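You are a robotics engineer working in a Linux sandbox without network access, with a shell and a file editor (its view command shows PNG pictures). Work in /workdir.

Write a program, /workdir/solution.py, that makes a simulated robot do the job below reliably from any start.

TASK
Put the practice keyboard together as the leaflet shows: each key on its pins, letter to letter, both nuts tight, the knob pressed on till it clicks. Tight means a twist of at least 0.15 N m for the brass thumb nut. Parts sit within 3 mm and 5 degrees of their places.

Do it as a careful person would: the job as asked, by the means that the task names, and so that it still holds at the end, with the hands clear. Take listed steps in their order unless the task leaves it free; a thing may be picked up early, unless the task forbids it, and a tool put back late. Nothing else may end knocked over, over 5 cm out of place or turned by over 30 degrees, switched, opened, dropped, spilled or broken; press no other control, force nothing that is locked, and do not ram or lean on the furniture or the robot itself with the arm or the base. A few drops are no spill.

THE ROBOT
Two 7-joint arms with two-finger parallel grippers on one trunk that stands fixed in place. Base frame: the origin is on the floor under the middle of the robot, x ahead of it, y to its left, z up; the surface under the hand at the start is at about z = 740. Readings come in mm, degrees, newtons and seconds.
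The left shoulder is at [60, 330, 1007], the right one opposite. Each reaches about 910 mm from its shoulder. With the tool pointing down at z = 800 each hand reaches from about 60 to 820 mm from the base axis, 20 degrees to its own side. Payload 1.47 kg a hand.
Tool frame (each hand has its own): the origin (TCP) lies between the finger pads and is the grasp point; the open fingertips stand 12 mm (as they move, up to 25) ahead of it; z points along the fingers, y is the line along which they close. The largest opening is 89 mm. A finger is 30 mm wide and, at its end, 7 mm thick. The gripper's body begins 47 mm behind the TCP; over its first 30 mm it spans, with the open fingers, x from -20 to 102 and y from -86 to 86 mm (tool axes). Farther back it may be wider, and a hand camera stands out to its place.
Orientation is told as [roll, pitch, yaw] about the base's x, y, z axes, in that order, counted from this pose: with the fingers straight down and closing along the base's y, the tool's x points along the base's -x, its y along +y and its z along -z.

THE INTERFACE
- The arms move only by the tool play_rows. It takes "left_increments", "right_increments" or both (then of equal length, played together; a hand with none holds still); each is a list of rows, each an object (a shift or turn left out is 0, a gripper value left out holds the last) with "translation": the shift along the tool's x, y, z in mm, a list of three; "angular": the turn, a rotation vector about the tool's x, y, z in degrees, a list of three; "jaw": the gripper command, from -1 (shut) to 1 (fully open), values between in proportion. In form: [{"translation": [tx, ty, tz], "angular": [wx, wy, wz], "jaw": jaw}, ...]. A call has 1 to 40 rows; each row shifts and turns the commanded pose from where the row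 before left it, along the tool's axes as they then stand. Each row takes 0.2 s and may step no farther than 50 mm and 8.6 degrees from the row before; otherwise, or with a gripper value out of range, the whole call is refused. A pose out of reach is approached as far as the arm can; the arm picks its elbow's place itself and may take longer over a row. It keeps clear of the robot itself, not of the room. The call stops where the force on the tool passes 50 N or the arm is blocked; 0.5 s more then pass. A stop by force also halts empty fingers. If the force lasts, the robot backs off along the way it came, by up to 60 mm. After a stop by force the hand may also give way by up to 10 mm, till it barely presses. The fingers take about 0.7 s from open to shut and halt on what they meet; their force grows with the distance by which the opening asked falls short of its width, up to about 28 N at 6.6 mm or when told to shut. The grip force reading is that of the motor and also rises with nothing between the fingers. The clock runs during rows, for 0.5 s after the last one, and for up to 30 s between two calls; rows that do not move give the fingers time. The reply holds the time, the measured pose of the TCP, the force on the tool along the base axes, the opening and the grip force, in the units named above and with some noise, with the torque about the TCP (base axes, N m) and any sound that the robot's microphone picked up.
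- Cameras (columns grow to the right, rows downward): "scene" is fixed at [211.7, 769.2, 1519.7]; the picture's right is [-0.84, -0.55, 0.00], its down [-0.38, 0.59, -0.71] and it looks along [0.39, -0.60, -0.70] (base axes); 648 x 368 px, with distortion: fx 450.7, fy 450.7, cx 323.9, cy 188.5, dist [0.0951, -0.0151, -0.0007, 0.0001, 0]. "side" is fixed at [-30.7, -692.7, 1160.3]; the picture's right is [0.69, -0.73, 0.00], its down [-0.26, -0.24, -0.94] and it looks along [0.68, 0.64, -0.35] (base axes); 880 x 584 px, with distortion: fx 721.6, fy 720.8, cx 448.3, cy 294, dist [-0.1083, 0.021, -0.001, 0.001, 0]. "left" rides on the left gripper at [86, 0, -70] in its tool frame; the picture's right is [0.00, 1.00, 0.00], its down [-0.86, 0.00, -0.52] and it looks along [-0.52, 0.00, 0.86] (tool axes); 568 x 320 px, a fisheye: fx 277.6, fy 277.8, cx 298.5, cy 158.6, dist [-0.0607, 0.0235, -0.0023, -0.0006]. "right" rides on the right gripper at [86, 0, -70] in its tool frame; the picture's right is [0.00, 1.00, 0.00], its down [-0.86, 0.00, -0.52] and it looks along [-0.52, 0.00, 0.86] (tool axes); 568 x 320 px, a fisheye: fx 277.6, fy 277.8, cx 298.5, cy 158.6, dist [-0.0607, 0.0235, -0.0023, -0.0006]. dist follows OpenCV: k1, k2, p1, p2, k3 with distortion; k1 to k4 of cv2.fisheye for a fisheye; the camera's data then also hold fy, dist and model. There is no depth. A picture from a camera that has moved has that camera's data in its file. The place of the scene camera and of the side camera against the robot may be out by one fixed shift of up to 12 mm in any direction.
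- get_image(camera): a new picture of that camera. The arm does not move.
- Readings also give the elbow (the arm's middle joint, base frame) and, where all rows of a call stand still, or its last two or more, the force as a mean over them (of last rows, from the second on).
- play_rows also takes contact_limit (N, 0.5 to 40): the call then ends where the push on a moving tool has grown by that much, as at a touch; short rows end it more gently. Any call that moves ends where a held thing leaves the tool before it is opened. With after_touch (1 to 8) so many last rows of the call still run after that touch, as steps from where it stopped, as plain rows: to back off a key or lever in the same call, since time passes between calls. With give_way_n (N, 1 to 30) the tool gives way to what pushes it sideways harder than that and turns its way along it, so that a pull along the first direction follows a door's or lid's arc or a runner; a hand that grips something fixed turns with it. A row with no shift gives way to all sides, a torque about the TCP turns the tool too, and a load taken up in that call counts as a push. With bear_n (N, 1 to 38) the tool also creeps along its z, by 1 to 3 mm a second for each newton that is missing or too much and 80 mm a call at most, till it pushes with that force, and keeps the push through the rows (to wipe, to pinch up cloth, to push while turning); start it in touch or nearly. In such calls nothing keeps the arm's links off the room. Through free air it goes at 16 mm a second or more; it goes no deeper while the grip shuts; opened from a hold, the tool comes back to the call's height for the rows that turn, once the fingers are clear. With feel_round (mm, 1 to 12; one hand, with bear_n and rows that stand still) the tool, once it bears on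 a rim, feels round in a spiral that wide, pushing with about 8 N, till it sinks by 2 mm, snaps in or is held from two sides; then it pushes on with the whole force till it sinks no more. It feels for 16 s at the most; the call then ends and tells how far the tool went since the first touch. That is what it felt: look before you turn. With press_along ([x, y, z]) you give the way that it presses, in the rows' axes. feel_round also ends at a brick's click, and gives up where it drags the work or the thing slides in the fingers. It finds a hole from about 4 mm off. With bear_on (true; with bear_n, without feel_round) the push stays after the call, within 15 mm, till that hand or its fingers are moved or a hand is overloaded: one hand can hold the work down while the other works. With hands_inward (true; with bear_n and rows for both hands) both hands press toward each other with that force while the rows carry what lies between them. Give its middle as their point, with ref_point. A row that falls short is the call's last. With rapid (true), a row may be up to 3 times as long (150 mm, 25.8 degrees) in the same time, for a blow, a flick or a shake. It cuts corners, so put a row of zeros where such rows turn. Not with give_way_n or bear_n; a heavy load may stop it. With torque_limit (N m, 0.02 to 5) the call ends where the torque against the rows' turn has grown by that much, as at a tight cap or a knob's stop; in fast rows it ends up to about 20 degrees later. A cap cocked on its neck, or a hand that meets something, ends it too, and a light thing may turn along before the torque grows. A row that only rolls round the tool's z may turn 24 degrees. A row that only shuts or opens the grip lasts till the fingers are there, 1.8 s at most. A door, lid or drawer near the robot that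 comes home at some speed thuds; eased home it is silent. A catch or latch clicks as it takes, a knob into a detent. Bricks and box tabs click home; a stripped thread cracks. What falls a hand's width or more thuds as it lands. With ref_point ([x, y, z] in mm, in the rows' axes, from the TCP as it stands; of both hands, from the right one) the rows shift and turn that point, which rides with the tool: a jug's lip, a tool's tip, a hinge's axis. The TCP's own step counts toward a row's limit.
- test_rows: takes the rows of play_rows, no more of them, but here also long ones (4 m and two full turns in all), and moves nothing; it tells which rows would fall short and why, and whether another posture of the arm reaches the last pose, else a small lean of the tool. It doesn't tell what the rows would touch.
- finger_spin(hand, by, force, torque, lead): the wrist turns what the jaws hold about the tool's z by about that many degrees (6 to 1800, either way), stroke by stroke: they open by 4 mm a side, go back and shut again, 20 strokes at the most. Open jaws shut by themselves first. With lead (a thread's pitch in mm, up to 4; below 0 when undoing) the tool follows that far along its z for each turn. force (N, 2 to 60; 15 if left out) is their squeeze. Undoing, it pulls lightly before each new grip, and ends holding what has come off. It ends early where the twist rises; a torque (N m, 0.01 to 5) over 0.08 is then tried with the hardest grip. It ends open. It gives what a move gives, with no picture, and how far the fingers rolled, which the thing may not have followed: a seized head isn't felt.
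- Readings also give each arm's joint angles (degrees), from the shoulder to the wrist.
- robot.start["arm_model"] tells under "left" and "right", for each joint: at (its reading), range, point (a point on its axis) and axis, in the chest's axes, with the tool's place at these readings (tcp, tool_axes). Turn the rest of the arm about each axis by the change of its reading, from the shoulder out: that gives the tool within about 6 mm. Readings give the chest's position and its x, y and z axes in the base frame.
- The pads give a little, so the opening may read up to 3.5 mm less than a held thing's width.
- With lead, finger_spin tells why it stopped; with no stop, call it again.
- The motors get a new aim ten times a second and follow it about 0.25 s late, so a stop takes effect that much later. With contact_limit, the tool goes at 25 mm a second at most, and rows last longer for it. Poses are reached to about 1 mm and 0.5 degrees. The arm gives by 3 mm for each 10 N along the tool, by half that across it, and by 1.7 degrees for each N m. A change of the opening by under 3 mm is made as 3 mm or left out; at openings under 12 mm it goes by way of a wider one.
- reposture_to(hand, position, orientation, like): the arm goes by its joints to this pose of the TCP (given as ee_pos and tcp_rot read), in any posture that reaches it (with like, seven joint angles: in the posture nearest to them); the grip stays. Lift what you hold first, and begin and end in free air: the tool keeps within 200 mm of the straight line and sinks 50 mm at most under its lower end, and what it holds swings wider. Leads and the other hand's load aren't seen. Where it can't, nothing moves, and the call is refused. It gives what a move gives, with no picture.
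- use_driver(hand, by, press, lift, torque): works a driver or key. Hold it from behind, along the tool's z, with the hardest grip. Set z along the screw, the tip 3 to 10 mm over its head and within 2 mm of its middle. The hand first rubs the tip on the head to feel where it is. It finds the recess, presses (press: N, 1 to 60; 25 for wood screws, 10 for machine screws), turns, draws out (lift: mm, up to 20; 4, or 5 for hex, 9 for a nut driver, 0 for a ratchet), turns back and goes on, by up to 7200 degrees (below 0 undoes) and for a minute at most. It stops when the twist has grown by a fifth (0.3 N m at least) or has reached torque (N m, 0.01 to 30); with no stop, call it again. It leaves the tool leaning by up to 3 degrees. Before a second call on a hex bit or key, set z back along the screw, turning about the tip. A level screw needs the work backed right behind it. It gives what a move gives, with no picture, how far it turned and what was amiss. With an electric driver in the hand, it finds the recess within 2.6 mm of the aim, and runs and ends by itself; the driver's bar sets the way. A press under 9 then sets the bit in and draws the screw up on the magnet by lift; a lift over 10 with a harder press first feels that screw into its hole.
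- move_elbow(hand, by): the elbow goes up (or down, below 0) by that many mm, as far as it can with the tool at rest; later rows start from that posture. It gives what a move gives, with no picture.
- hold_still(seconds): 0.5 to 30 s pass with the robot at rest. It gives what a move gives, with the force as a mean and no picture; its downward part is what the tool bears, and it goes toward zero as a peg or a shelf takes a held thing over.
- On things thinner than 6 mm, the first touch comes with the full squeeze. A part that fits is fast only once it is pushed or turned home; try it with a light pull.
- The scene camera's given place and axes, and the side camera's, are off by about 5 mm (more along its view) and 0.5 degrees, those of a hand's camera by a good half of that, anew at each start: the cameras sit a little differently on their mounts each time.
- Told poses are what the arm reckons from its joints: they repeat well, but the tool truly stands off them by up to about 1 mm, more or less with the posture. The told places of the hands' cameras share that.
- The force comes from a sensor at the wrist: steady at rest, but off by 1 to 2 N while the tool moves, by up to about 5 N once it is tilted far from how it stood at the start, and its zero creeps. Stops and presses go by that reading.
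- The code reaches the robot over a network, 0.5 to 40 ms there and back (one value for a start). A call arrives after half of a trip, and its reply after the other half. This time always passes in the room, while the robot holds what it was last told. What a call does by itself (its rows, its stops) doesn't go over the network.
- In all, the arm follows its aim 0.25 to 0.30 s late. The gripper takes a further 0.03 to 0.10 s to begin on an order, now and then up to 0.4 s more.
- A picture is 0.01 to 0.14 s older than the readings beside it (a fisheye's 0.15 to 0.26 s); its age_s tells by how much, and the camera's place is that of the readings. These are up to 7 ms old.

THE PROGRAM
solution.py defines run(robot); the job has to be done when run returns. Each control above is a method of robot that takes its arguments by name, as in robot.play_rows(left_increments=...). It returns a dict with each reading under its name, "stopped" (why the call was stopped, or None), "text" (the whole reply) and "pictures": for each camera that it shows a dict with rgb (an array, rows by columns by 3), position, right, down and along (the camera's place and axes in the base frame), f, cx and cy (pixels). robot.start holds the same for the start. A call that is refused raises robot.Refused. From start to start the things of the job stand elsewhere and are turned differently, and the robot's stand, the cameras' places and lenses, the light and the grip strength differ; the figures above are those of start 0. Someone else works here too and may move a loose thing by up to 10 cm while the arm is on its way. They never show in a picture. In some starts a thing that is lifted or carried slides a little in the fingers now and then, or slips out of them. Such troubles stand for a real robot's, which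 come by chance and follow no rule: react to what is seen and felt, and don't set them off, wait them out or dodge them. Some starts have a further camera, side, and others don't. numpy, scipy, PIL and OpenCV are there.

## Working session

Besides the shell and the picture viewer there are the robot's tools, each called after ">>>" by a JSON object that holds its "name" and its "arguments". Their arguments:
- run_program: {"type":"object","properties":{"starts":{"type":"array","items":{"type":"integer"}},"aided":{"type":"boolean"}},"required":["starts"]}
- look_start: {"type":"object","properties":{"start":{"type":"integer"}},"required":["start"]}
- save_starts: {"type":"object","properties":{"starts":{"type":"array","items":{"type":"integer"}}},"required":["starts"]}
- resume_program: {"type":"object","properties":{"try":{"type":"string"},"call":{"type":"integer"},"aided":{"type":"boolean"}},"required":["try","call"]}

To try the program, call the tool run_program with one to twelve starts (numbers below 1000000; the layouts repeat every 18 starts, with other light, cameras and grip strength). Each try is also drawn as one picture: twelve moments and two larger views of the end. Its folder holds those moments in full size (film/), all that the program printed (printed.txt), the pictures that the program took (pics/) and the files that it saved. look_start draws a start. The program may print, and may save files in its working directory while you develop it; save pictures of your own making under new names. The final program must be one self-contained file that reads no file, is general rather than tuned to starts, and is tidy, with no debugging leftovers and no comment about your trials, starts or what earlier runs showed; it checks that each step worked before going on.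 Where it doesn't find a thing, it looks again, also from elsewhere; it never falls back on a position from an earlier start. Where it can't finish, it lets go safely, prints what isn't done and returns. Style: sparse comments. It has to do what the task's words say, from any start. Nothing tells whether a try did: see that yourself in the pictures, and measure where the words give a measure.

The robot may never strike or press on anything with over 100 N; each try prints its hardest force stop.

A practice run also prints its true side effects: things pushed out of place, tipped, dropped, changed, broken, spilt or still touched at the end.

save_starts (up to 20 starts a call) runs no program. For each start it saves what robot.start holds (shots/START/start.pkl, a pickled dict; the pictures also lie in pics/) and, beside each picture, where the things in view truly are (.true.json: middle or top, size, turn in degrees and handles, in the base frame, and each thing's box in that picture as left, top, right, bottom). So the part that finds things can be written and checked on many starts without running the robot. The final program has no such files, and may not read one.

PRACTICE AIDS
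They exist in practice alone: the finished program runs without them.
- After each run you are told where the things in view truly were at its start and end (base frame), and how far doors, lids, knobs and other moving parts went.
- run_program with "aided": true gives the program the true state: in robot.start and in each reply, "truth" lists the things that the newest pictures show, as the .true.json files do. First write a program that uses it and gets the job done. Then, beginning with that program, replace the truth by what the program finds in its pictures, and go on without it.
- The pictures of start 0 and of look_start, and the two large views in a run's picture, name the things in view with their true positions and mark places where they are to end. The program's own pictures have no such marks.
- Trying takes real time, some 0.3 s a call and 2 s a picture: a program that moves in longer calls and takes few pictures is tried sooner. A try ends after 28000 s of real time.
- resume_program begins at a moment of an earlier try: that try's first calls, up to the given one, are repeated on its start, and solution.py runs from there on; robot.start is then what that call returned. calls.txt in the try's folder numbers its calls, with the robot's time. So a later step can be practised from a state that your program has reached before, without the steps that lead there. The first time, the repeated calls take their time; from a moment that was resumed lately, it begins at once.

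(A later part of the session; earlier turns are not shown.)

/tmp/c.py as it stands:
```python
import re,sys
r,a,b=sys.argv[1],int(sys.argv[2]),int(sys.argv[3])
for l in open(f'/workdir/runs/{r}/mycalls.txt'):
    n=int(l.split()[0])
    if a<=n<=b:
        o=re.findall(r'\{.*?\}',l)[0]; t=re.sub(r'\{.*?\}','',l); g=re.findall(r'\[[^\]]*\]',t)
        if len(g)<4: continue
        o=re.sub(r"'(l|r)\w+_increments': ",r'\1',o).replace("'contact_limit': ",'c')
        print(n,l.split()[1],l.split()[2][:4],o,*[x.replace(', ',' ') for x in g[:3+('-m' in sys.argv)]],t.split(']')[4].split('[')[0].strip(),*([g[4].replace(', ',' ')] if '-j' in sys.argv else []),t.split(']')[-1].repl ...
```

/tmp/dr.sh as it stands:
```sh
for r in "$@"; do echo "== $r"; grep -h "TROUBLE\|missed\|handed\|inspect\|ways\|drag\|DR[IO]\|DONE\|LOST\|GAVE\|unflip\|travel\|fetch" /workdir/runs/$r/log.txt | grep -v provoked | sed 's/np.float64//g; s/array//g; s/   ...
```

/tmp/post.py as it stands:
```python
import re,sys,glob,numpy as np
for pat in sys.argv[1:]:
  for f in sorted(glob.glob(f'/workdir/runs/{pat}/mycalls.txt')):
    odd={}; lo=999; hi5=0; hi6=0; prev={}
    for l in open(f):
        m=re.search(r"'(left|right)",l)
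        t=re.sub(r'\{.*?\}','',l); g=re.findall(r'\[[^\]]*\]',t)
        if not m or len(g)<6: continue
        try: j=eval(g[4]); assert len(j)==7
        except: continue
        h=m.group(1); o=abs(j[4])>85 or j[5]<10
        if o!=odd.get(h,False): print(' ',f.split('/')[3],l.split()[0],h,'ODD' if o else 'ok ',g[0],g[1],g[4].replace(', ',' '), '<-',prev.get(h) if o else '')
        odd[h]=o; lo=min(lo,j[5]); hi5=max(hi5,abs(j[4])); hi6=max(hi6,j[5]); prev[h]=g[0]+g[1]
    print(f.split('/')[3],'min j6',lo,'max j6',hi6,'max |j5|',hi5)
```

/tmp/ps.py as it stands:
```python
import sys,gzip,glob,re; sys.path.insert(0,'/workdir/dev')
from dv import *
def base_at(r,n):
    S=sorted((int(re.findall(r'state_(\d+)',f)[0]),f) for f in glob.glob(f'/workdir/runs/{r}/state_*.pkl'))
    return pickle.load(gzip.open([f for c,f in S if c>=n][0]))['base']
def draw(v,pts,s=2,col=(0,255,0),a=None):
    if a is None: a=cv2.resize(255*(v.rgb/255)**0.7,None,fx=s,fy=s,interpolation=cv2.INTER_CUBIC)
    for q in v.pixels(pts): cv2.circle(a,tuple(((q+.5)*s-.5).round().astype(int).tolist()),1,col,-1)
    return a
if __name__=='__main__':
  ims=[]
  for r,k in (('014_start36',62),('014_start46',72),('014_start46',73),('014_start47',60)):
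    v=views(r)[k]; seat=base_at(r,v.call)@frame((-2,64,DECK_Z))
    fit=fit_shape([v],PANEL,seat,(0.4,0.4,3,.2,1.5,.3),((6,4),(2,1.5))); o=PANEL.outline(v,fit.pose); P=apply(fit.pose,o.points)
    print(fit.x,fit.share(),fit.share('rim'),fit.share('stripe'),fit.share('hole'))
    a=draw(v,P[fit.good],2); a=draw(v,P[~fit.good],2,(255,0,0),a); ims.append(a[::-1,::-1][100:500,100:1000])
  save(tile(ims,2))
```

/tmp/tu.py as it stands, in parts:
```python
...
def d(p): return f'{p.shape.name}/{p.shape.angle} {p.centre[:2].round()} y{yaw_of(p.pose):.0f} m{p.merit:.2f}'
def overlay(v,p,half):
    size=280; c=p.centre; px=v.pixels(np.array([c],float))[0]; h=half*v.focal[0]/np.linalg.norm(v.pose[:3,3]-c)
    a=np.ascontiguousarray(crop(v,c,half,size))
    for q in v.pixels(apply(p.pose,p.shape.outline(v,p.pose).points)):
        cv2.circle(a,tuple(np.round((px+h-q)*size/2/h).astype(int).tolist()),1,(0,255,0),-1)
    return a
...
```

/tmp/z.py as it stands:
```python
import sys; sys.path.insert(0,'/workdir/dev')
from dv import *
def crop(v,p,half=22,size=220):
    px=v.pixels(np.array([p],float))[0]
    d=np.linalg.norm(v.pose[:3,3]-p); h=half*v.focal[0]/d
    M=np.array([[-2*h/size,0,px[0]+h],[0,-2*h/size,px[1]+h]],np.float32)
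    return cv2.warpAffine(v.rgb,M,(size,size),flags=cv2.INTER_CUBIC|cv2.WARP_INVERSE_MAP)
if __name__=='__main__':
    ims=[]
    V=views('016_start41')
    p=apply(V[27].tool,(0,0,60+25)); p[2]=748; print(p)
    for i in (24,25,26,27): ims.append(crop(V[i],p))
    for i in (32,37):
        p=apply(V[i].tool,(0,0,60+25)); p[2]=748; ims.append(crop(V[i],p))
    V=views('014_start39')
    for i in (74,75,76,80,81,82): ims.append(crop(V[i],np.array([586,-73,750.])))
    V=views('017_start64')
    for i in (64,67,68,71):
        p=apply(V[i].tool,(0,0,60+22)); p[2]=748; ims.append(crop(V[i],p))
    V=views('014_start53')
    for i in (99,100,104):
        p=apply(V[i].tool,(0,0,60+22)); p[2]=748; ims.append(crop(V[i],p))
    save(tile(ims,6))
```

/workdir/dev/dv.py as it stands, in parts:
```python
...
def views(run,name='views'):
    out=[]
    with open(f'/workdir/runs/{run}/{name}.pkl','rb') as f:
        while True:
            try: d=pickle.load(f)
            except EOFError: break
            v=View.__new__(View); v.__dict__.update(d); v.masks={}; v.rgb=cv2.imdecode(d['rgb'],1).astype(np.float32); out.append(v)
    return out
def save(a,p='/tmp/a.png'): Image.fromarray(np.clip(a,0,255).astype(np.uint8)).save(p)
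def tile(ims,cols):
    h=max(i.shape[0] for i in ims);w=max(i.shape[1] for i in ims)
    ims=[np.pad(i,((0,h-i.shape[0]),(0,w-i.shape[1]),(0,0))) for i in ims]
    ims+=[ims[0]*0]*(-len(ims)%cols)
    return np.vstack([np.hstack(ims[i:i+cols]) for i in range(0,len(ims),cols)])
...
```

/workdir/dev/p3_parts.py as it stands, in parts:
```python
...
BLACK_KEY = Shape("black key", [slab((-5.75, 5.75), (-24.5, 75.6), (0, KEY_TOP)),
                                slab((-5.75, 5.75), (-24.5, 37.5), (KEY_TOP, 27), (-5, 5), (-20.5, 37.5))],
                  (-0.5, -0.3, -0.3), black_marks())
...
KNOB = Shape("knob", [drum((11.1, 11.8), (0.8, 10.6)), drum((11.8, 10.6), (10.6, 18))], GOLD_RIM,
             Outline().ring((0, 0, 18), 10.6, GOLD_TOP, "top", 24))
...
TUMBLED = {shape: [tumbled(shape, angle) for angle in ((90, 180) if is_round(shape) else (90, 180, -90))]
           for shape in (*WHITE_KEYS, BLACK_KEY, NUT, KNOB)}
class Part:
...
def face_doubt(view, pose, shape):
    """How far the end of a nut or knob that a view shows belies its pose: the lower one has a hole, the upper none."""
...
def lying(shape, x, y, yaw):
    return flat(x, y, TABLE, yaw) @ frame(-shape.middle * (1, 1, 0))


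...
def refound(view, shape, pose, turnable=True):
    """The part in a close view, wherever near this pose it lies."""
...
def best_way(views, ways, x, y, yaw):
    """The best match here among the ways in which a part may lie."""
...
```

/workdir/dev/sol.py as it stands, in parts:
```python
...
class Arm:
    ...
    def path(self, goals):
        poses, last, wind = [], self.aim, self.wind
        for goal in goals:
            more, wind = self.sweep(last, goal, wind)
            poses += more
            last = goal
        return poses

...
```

```bash
sh /tmp/dr.sh 020_start6 020_start7 020_start11; python3 /tmp/post.py '020_*' | grep min
```

```text
== 020_start6
53 DRILL black key
64 DROP black key 67 [516.2 -146.7 885.9]
88 inspect black key -90 -> -90 3 0.9 [486.89 -153.19 745.26] -174 |  0:0.17 90:0.58 180:0.25 -90:0.90
88 fetch black key right 176
115 handed left 16.0 11.9
135 DROP black key 50 [481.2 10.6 886. ]
159 inspect black key 90 -> 90 3 0.48 [438.44 20.14 746.45] 176 |  0:0.22 90:0.48 180:0.38 -90:0.34
199 inspect black key 90 -> 90 3 0.43 [438.69 20.2 746.32] 175 |  0:0.26 90:0.43 180:0.31 -90:0.32
239 inspect black key 90 -> 90 3 0.47 [438.68 20.07 746.4 ] 176 |  0:0.26 90:0.47 180:0.33 -90:0.36
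239 LOST black key
239 DRILL D
250 DROP D 58 [698. -318.4 879.7]
297 inspect D 90 -> 90 0 0.6 [679.77 -415.36 752.28] 95 |  0:0.26 90:0.47 180:0.33 -90:0.36
297 fetch D right 214 [3.16
297 travel right 562 3 [748.41 -395.12 830.82]
304 travel right 144 2 [691.7 -332.77 788.32]
321 handed right 16.0 22.4
340 DONE D 0
340 DRILL F
340 fetch F right 129 [-8.5
364 DROP F 69 [676.1 -301.2 879.4]
380 inspect F 180 -> 180 0 0.77 [635.43 -401.77 748.54] 64 |  0:0.26 90:0.47 180:0.33 -90:0.36
380 fetch F right 35 [5.04
404 handed right 12.2 22.4
409 travel left 455 2 [454. 192. 787.13]
424 DONE F 0
424 DRILL G
435 DROP G 58 [472.4 333.4 882.1]
459 inspect G 0 -> 0 3 0.93 [356.5 359.06 748.14] -6 |  0:0.93 90:0.31 180:0.54 -90:0.33
470 DONE G 0
470 DRILL nut
482 DROP nut 56 [682.7 -180.9 874.7]
507 inspect nut 0 -> 90 3 0.67 [691.88 -213.5 751.96] -74 |  0:0.38 90:0.67 180:-0.09
507 fetch nut right 22 [0.
539 inspect nut 0 -> 0 3 0.68 [675.49 -196.82 749.08] 120 |  0:0.68 90:0.51 180:0.22
550 DROP nut 54 [675.8 -197.6 874.5]
575 inspect nut 180 -> 180 3 0.87 [674.46 -266.35 747.59] 90 |  0:0.24 90:0.56 180:0.87
596 inspect nut 90 -> 90 3 0.19 [578.42 -193.7 751.62] 57 |  0:0.15 90:0.19 180:-0.12
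596 fetch nut left 79 [-10.28
604 travel left 109 2 [639.13 -122.91 788.6 ]
620 DONE nut 0
620 DRILL knob
632 DROP knob 67 [497.1 420.8 877.8]
656 inspect knob 0 -> 0 3 0.88 [594.06 430.26 748.85] 0 |  0:0.88 90:0.48 180:0.25
666 DROP knob 0 [592.8 430.4 877. ]
691 inspect knob 0 -> 0 3 0.88 [597.42 432.73 748.91] 1 |  0:0.88 90:0.49 180:0.24
702 DONE knob 0
== 020_start7
50 DRILL black key
59 DROP black key 0 [681.3 -153.3 885.5]
86 inspect black key -90 -> -90 3 0.72 [697.27 -143.68 745.27] -103 |  0:0.19 90:0.51 180:0.24 -90:0.72
86 fetch black key right 73
112 handed left 16.1 12.0
133 DROP black key 47 [366.8 69.7 885.4]
142 travel right 343 3 [245.89 69.1 937.48]
145 travel right 375 4 [311.6 113.62 937.48]
148 travel right 168 3 [320. -340. 1090.]
150 inspect black key 0 -> 0 0 0.99 [264.32 125.42 753.08] 72 |  0:0.19 90:0.51 180:0.24 -90:0.72
161 DONE black key 0
161 DRILL F
171 DROP F 0 [653. -214. 881.2]
197 inspect F 180 -> 180 3 0.81 [709.84 -251.15 748.5 ] -73 |  0:0.13 90:0.31 180:0.81 -90:0.36
204 missed 0.0 0.0
206 TROUBLE the fingers missed the F [724.6 -251.1 786.6]
230 inspect F 180 -> 180 3 0.77 [690.18 -189.49 748.43] -76 |  0:0.11 90:0.31 180:0.77 -90:0.34
230 fetch F right 18 [5.04
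255 handed right 12.5 22.4
260 travel left 460 3 [408. 105.89 787.13]
275 DONE F 1
275 DRILL low C
275 fetch low C left 21
297 DROP low C 69 [515.1 410.6 881.1]
306 travel left 150 2 [398.91 389.27 937.48]
309 travel left 175 2 [459.8 366.48 937.48]
321 inspect low C -90 -> -90 3 0.8 [455.31 399.63 751.84] 45 |  0:-0.09 90:0.52 180:0.41 -90:0.80
321 fetch low C left 22
345 handed left 16.1 22.4
364 DONE low C 0
364 DRILL A
376 DROP A 51 [580.6 -264.1 880.6]
400 inspect A 180 -> 180 3 0.74 [513.67 -305.45 748.33] 74 |  0:0.18 90:0.38 180:0.74 -90:0.28
413 handed right 12.5 22.4
418 travel left 462 2 [424.11 310. 787.13]
433 DONE A 0
433 DRILL nut
445 DROP nut 56 [510.6 -176.6 876.6]
469 inspect nut 180 -> 180 3 0.84 [484.85 -152.25 747.77] 90 |  0:0.26 90:0.59 180:0.84
469 inspect nut 90 -> 90 0 0.78 [531.7 -439.1 751.65] -180 |  0:0.26 90:0.59 180:0.84
492 inspect nut 90 -> 90 3 0.65 [674.63 315.95 751.87] -98 |  0:0.53 90:0.65 180:0.09
513 inspect nut 0 -> 0 3 0.84 [676.65 291.13 748.85] -91 |  0:0.84 90:0.63 180:0.27
513 fetch nut right 180 [0.
514 travel right 299 3 [530.58 -439.03 827.57]
517 TROUBLE the nut is not where it was [530.4 -439.2 828.2]
519 travel right 610 4 [557.17 -413.39 937.48]
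523 travel right 199 3 [417.17 -413.39 937.48]
529 inspect nut 0 -> 0 0 0.79 [533.03 -440.84 748.95] 0 |  0:0.84 90:0.63 180:0.27
541 DROP nut 59 [677.1 291.1 875.3]
565 inspect nut 0 -> 0 3 0.84 [679.68 308.7 748.9 ] -1 |  0:0.84 90:0.64 180:0.28
576 DONE nut 1
576 DRILL knob
585 DROP knob 0 [717.1 376.3 876.8]
609 inspect knob 0 -> 90 3 0.65 [715.91 386.02 751.61] 107 |  0:0.36 90:0.65 180:-0.10
609 fetch knob left 25 [0.
612 TROUBLE the knob is not where it was [716.3 385.7 827.5]
632 inspect knob 0 -> 90 3 0.69 [716.05 385.93 751.5 ] 108 |  0:0.36 90:0.69 180:-0.11
632 fetch knob left 25 [0.
635 TROUBLE the knob is not where it was [716. 385.8 828.4]
655 inspect knob 0 -> 90 3 0.74 [715.93 385.99 751.65] 110 |  0:0.35 90:0.74 180:-0.10
655 fetch knob left 25 [0.
658 TROUBLE the knob is not where it was [716.7 386.1 827.9]
678 inspect knob 0 -> 90 3 0.74 [716.05 386.24 751.69] 110 |  0:0.36 90:0.74 180:-0.10
678 fetch knob left 25 [0.
681 TROUBLE the knob is not where it was [716.4 386.2 828. ]
701 inspect knob 0 -> 90 3 0.69 [715.7 385.87 751.61] 110 |  0:0.33 90:0.69 180:-0.10
701 fetch knob left 25 [0.
704 TROUBLE the knob is not where it was [715.8 385.5 827.9]
724 inspect knob 0 -> 90 3 0.69 [716.23 386.52 751.83] 105 |  0:0.34 90:0.69 180:-0.12
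724 fetch knob left 25 [0.
755 inspect knob 0 -> 0 3 0.92 [602.34 314.62 748.94] -90 |  0:0.92 90:0.51 180:0.33
764 DROP knob 0 [602.4 315.8 877.1]
788 inspect knob 0 -> 0 3 0.93 [606.51 299.13 748.78] 2 |  0:0.93 90:0.51 180:0.35
799 DONE knob 5
== 020_start11
51 DRILL black key
62 DROP black key 56 [460. -228.2 885.8]
86 inspect black key 0 -> 0 3 1.04 [453.81 -249.9 752.96] -150 |  0:1.04 90:0.37 180:0.54 -90:0.40
97 DROP black key 67 [447.6 -239.1 885.4]
121 inspect black key 90 -> 90 3 0.92 [438.33 -254.01 745.22] -150 |  0:0.33 90:0.92 180:0.35 -90:0.59
134 handed right 16.0 12.2
153 DONE black key 0
153 DRILL low C
153 fetch low C left 38
175 DROP low C 62 [516.4 314.2 879.8]
199 inspect low C 180 -> 180 3 0.89 [456.56 295.42 748.12] 78 |  0:0.11 90:0.31 180:0.89 -90:0.47
212 handed left 13.3 22.4
216 travel right 452 2 [430. -168. 787.13]
231 DONE low C 0
231 DRILL B
231 fetch B left 83 [5.04
256 DROP B 63 [516.2 312.5 880.1]
280 inspect B 90 -> 90 3 0.83 [452.73 298.51 751.2 ] 46 |  0:-0.12 90:0.83 180:0.35 -90:0.47
280 fetch B left 58 [0.
306 handed right 16.0 22.4
326 DONE B 0
326 DRILL E
334 TROUBLE the E slipped [552.8 566. 785.1]
355 inspect E 0 -> 0 3 0.92 [511.14 552.16 747.78] 110 |  0:0.92 90:0.49 180:0.59 -90:0.33
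366 DROP E 63 [553.4 567.1 879.9]
388 travel left 103 3 [776.06 397.91 937.48]
447 inspect E 90 -> 90 0 0.51 [820.54 36.33 751.6 ] -1 |  0:0.92 90:0.49 180:0.59 -90:0.33
447 drag E left 1720 [819.8 -10.66 787.39] [-36. 0. 0.]
447 TROUBLE the E cannot be taken where it lies [290.8 348.7 937. ]
449 travel left 681 3 [839.13 36.33 937.48]
452 travel left 680 4 [699.13 36.33 937.48]
455 travel left 238 3 [764.83 -8.19 937.48]
458 travel left 237 2 [332.3 137.98 937.48]
464 travel left 103 3 [776.06 397.91 937.48]
523 inspect E 90 -> 90 0 0.5 [820.74 35.84 751.41] -1 |  0:0.92 90:0.49 180:0.59 -90:0.33
523 drag E left 1721 [819.94 -11.15 787.2 ] [-36. 0. 0.]
523 TROUBLE the E cannot be taken where it lies [290.8 349.2 937.4]
525 travel left 682 3 [839.33 35.84 937.48]
528 travel left 680 4 [699.33 35.84 937.48]
531 travel left 238 3 [765.03 -8.68 937.48]
534 travel left 236 2 [332.3 137.98 937.48]
540 travel left 103 3 [776.06 397.91 937.48]
599 LOST E
599 DRILL nut
610 DROP nut 55 [412.5 2. 876.9]
634 inspect nut 0 -> 0 3 0.93 [400.98 -7.32 748.82] 0 |  0:0.93 90:0.56 180:0.29
645 DROP nut 48 [401.2 -6.2 875. ]
671 inspect nut 90 -> 0 3 0.76 [571.73 -293.27 748.97] -166 |  0:0.76 90:0.65 180:0.29
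680 inspect nut 180 -> 180 3 0.87 [397.76 -41.03 747.86] 90 |  0:0.27 90:0.64 180:0.87
701 inspect nut 90 -> 90 3 0.79 [601.55 -196.32 752.01] 121 |  0:0.51 90:0.79 180:0.03
722 inspect nut 0 -> 0 3 0.62 [605.07 -220.83 749.24] 120 |  0:0.62 90:0.56 180:0.23
733 DONE nut 0
733 DRILL knob
746 DROP knob 64 [699.3 406.7 878.2]
770 inspect knob 0 -> 0 3 0.86 [763.99 495.55 748.81] -1 |  0:0.86 90:0.54 180:0.25
770 fetch knob left 22 [-2.18
790 DROP knob 0 [698.3 431.6 877.6]
815 inspect knob 0 -> 90 3 0.79 [719.06 393.62 751.4 ] 117 |  0:0.41 90:0.79 180:-0.07
815 fetch knob left 24 [0.
818 TROUBLE the knob is not where it was [719.2 394.1 827.2]
839 inspect knob 0 -> 90 3 0.73 [719.15 394.26 751.59] 117 |  0:0.39 90:0.73 180:-0.07
839 fetch knob left 24 [0.
842 TROUBLE the knob is not where it was [718.3 393.4 827.8]
863 inspect knob 0 -> 90 3 0.77 [718.96 393.75 751.37] 117 |  0:0.38 90:0.77 180:-0.06
863 fetch knob left 24 [0.
866 TROUBLE the knob is not where it was [718.2 394.4 827.6]
887 inspect knob 0 -> 90 3 0.83 [718.93 394.47 751.51] 118 |  0:0.40 90:0.83 180:-0.05
887 fetch knob left 24 [0.
890 TROUBLE the knob is not where it was [718. 393.8 828. ]
911 inspect knob 0 -> 90 3 0.73 [718.99 394.29 751.48] 117 |  0:0.39 90:0.73 180:-0.07
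911 fetch knob left 24 [0.
914 TROUBLE the knob is not where it was [718.8 393.5 827.8]
935 inspect knob 0 -> 90 3 0.77 [718.97 394.39 751.58] 119 |  0:0.41 90:0.77 180:-0.07
935 fetch knob left 24 [0.
938 TROUBLE the knob is not where it was [719.3 394.1 827.9]
938 GAVEUP knob
020_start1 min j6 23.0 max j6 111.6 max |j5| 102.6
020_start11 min j6 23.2 max j6 124.5 max |j5| 101.4
020_start2 min j6 21.4 max j6 115.8 max |j5| 75.1
020_start4 min j6 24.3 max j6 101.1 max |j5| 101.3
020_start6 min j6 23.3 max j6 132.2 max |j5| 100.2
020_start7 min j6 22.4 max j6 120.5 max |j5| 103.9
```

```bash
cd /workdir; grep -h "take knob" runs/020_start{7,11}/log.txt | cut -c1-80 | head -20; cat > /tmp/q.py <<'E'
import sys; sys.path.insert(0,'/tmp')
from tu import *
sol.log=print
def at(r,c,n=1):
    V=views(r); i=max(k for k,v in enumerate(V) if v.call<=c); return V[i-n+1:i+1]
ims=[]
for r,s,p,c in (('020_start7',TUMBLED[KNOB][0],(715.9,386,107),612),('020_start11',TUMBLED[KNOB][0],(719,393.6,117),818)):
    v=at(r,c)[0]; pose=lying(s,*p); q=refound(v,s,pose); print(d(q),face_doubt(v,q.pose,s))
    ims+=[overlay(v,Part(s,pose),22),overlay(v,q,22)]
V=at('020_start6',159,3); q=best_way(V,TUMBLED[BLACK_KEY],438,20,176); ims+=[overlay(v,q,70) for v in V]
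save(tile(ims,4))
E
python3 /tmp/q.py; python3 /tmp/c.py 020_start2 228 245 200 -j | cut -c1-330
```

```text
[579 1113] take knob 0 0.98 0.6 [-0.62  0.48 -0.28  0.    0.   -0.1 ]
[612 1157] take knob 90 0.23 0 [-0.17  0.    0.04 -0.    0.    3.65]
[635 1196] take knob 90 0.24 0 [-0.34  0.26 -0.01 -0.    0.    2.28]
[658 1233] take knob 90 0.26 0 [-0.31  0.   -0.04 -0.    0.   -0.03]
[681 1272] take knob 90 0.25 0 [-0.27  0.27  0.05 -0.    0.   -0.12]
[704 1311] take knob 90 0.3 0 [-0.15 -0.16  0.04 -0.    0.    0.87]
[727 1350] take knob 90 0.5 0 [-0.85  0.78  0.03 -0.    0.    2.39]
[738 1370] take knob 90 0.87 0 [-0.99 -7.62 -0.02 -0.    0.   -0.19]
[758 1402] take knob 0 0.94 0.57 [-0.54 -0.19 -0.09  0.    0.   -0.04]
[791 1452] take knob 0 0.96 0.55 [-0.66  0.54 -0.14 -0.    0.   -0.02]
[738 1352] take knob 0 0.98 0.59 [ 0.01 -0.1   0.02  0.    0.    0.09]
[773 1424] take knob 0 0.95 0.64 [-1.14 -0.23  0.05 -0.    0.   -0.13]
[784 1440] take knob 0 0.97 0.58 [ 0.32 -0.38 -0.11  0.    0.   -0.2 ]
[818 1505] take knob 90 0.25 0 [-0.31 -0.07 -0.02  0.    0.    0.34]
[842 1567] take knob 90 0.26 0 [-0.68  0.19 -0.02  0.   -0.   -0.6 ]
[866 1632] take knob 90 0.27 0 [-0.31 -0.19  0.    0.    0.   -1.38]
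[890 1697] take knob 90 0.24 0 [-1.19  0.17  0.04 -0.    0.   -0.64]
[914 1763] take knob 90 0.41 0 [-0.88  0.07  0.05  0.    0.   -0.88]
[938 1832] take knob 90 0.4 0 [-0.67  0.06 -0.02 -0.    0.    0.01]
knob/90 [716. 386.] y110 m0.22 1.0
knob/90 [719. 393.] y117 m0.25 1.0
229 442.0 play {l40} [195.5 382.0 833.6] [0.1 -0.6 81.0] [0.6 -0.3 0.4] 60.2 0.1 [27.8 -116.0 -62.2 181.2 -62.2 115.8 -70.2] 
230 442.9 move {'hand': 'left', 'by': 238.6388388577226} [195.5 382.1 833.6] [0.1 -0.6 81.1] [0.5 -0.3 0.4] 60.2 0.0 [27.8 -116.0 -62.2 181.2 -62.2 115.7 -70.1] left hand out of reach, approached as far as the arm can: row 1
233 445.3 play {l2} [196.4 382.4 831.3] [0.2 -0.1 81.1] [0.9 -0.3 0.3] 38.7 0.1 [27.2 -115.8 -63.8 181.2 -63.3 115.5 -70.6] left hand out of reach, approached as far as the arm can: row 1 (row 1: joint 2, 4 at its end (1 is at the shoulder); short by 30.0 mm and 1.0 degrees)
234 446.1 play {l1} [196.1 381.6 833.9] [0.1 -0.6 81.1] [0.8 0.1 0.3] 38.7 0.0 [28.0 -115.8 -62.1 181.2 -62.2 115.5 -70.0] 
236 448.9 play {l6, c8} [195.5 381.9 859.9] [0.3 -0.7 81.1] [0.7 -0.1 0.6] 38.7 0.0 [28.0 -105.4 -49.1 178.5 -50.0 106.8 -72.3] 
237 451.4 play {l9} [233.3 393.5 937.0] [0.1 6.0 40.1] [0.7 0.0 0.3] 89.0 0.1 [54.7 -96.4 -45.8 157.2 -43.8 113.0 -100.2] 
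238 453.1 move {'hand': 'left', 'by': 210.69862517864334} [233.3 393.2 936.9] [0.3 6.1 40.1] [0.6 0.1 0.2] 89.0 0.0 [-12.1 -57.4 -8.3 163.0 -4.9 79.9 -155.1] 
241 455.5 play {l6} [198.4 389.7 936.9] [-0.3 5.6 43.6] [0.7 0.0 0.7] 89.0 0.1 [-14.8 -69.0 -9.0 166.8 -5.6 87.0 -153.5] left hand out of reach, approached as far as the arm can: row 3 (row 3: the arm would meet the robot's body; short by 27.0 mm and 4.0 degrees)
242 456.5 play {l2} [233.7 393.4 937.3] [0.5 6.2 39.9] [0.3 0.6 0.8] 89.0 0.2 [-12.0 -57.1 -8.3 162.7 -5.0 80.0 -155.2] 
244 458.3 play {l1, c8} [233.6 393.4 938.2] [0.4 6.1 39.9] [0.2 0.3 0.6] 89.0 0.1 [-12.0 -57.3 -8.3 162.7 -4.9 80.1 -155.1] 
245 459.1 play {l1} [233.6 393.4 938.1] [-0.3 6.3 39.8] [0.4 0.5 0.9] 89.0 0.0 [-12.1 -57.4 -8.9 162.7 -4.8 80.1 -155.6] 
```

View /tmp/a.png

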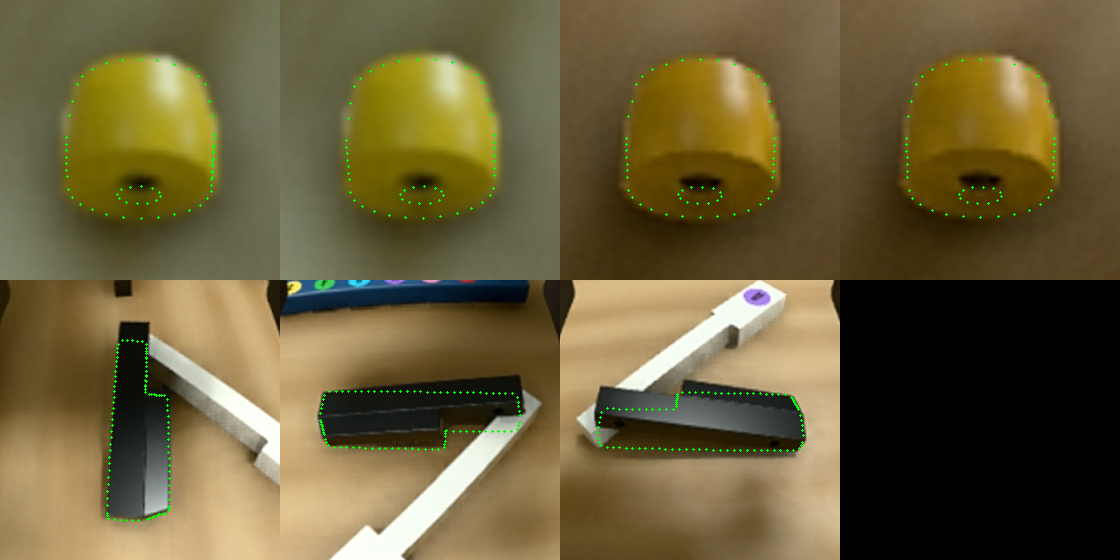

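```bash
cd /workdir/dev; ls -la; wc -l p*.py; cat mk.sh
```

```text
total 14736
drwxr-xr-x 4 agent agent     4096 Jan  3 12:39 .
drwxr-xr-x 8 agent agent     4096 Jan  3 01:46 ..
-rw-r--r-- 1 agent agent 14736964 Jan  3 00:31 ba.pkl
-rw-r--r-- 1 agent agent     5024 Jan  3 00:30 ba.py
drwxr-xr-x 2 agent agent     4096 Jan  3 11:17 bak
drwxr-xr-x 2 agent agent     4096 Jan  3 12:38 bak2
-rw-r--r-- 1 agent agent      178 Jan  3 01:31 bases.pkl
-rw-r--r-- 1 agent agent      448 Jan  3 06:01 brief.sh
-rw-r--r-- 1 agent agent     1290 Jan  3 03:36 dv.py
-rw-r--r-- 1 agent agent     1023 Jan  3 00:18 e1.py
-rw-r--r-- 1 agent agent     1373 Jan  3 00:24 e2.py
-rw-r--r-- 1 agent agent     1294 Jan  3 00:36 e3.py
-rw-r--r-- 1 agent agent     1126 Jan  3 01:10 e4.py
-rw-r--r-- 1 agent agent     1448 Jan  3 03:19 e5.py
-rw-r--r-- 1 agent agent      172 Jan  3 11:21 ed.py
-rw-r--r-- 1 agent agent      752 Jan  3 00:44 fing.py
-rw-r--r-- 1 agent agent     1260 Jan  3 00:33 geo.py
-rw-r--r-- 1 agent agent     3234 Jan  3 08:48 harness.py
-rw-r--r-- 1 agent agent      998 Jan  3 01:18 k1.py
-rw-r--r-- 1 agent agent      239 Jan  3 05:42 mk.sh
-rw-r--r-- 1 agent agent      427 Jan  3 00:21 mont.py
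-rw-r--r-- 1 agent agent    13778 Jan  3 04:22 old_p5.txt
-rw-r--r-- 1 agent agent     1313 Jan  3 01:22 ov.py
-rw-r--r-- 1 agent agent    17793 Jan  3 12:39 p1_core.py
-rw-r--r-- 1 agent agent    11075 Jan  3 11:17 p2_fit.py
-rw-r--r-- 1 agent agent    24091 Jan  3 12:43 p3_parts.py
-rw-r--r-- 1 agent agent    13782 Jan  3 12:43 p4_plan.py
-rw-r--r-- 1 agent agent    33807 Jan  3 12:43 p5_job.py
-rw-r--r-- 1 agent agent   100548 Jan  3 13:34 sol.py
-rw-r--r-- 1 agent agent      867 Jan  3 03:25 t_col.py
-rw-r--r-- 1 agent agent     2032 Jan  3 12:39 t_find.py
-rw-r--r-- 1 agent agent     1761 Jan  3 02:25 t_plan.py
-rw-r--r-- 1 agent agent     2957 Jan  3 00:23 vlib.py
-rw-r--r-- 1 agent agent     2477 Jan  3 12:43 x_drop.py
-rw-r--r-- 1 agent agent     2094 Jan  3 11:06 x_hand.py
-rw-r--r-- 1 agent agent     2854 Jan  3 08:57 x_nut.py
-rw-r--r-- 1 agent agent     3771 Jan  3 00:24 xlib.py
   430 p1_core.py
   221 p2_fit.py
   473 p3_parts.py
   263 p4_plan.py
   679 p5_job.py
  2066 total
# usage: sh mk.sh ['python line to append']
cd /workdir/dev; cat p[0-9]*.py harness.py > ../solution.py
[ -n "$1" ] && echo "$1" >> ../solution.py
python3 -m py_compile ../solution.py; python3 -m pyflakes ../solution.py 2>/dev/null | head
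```

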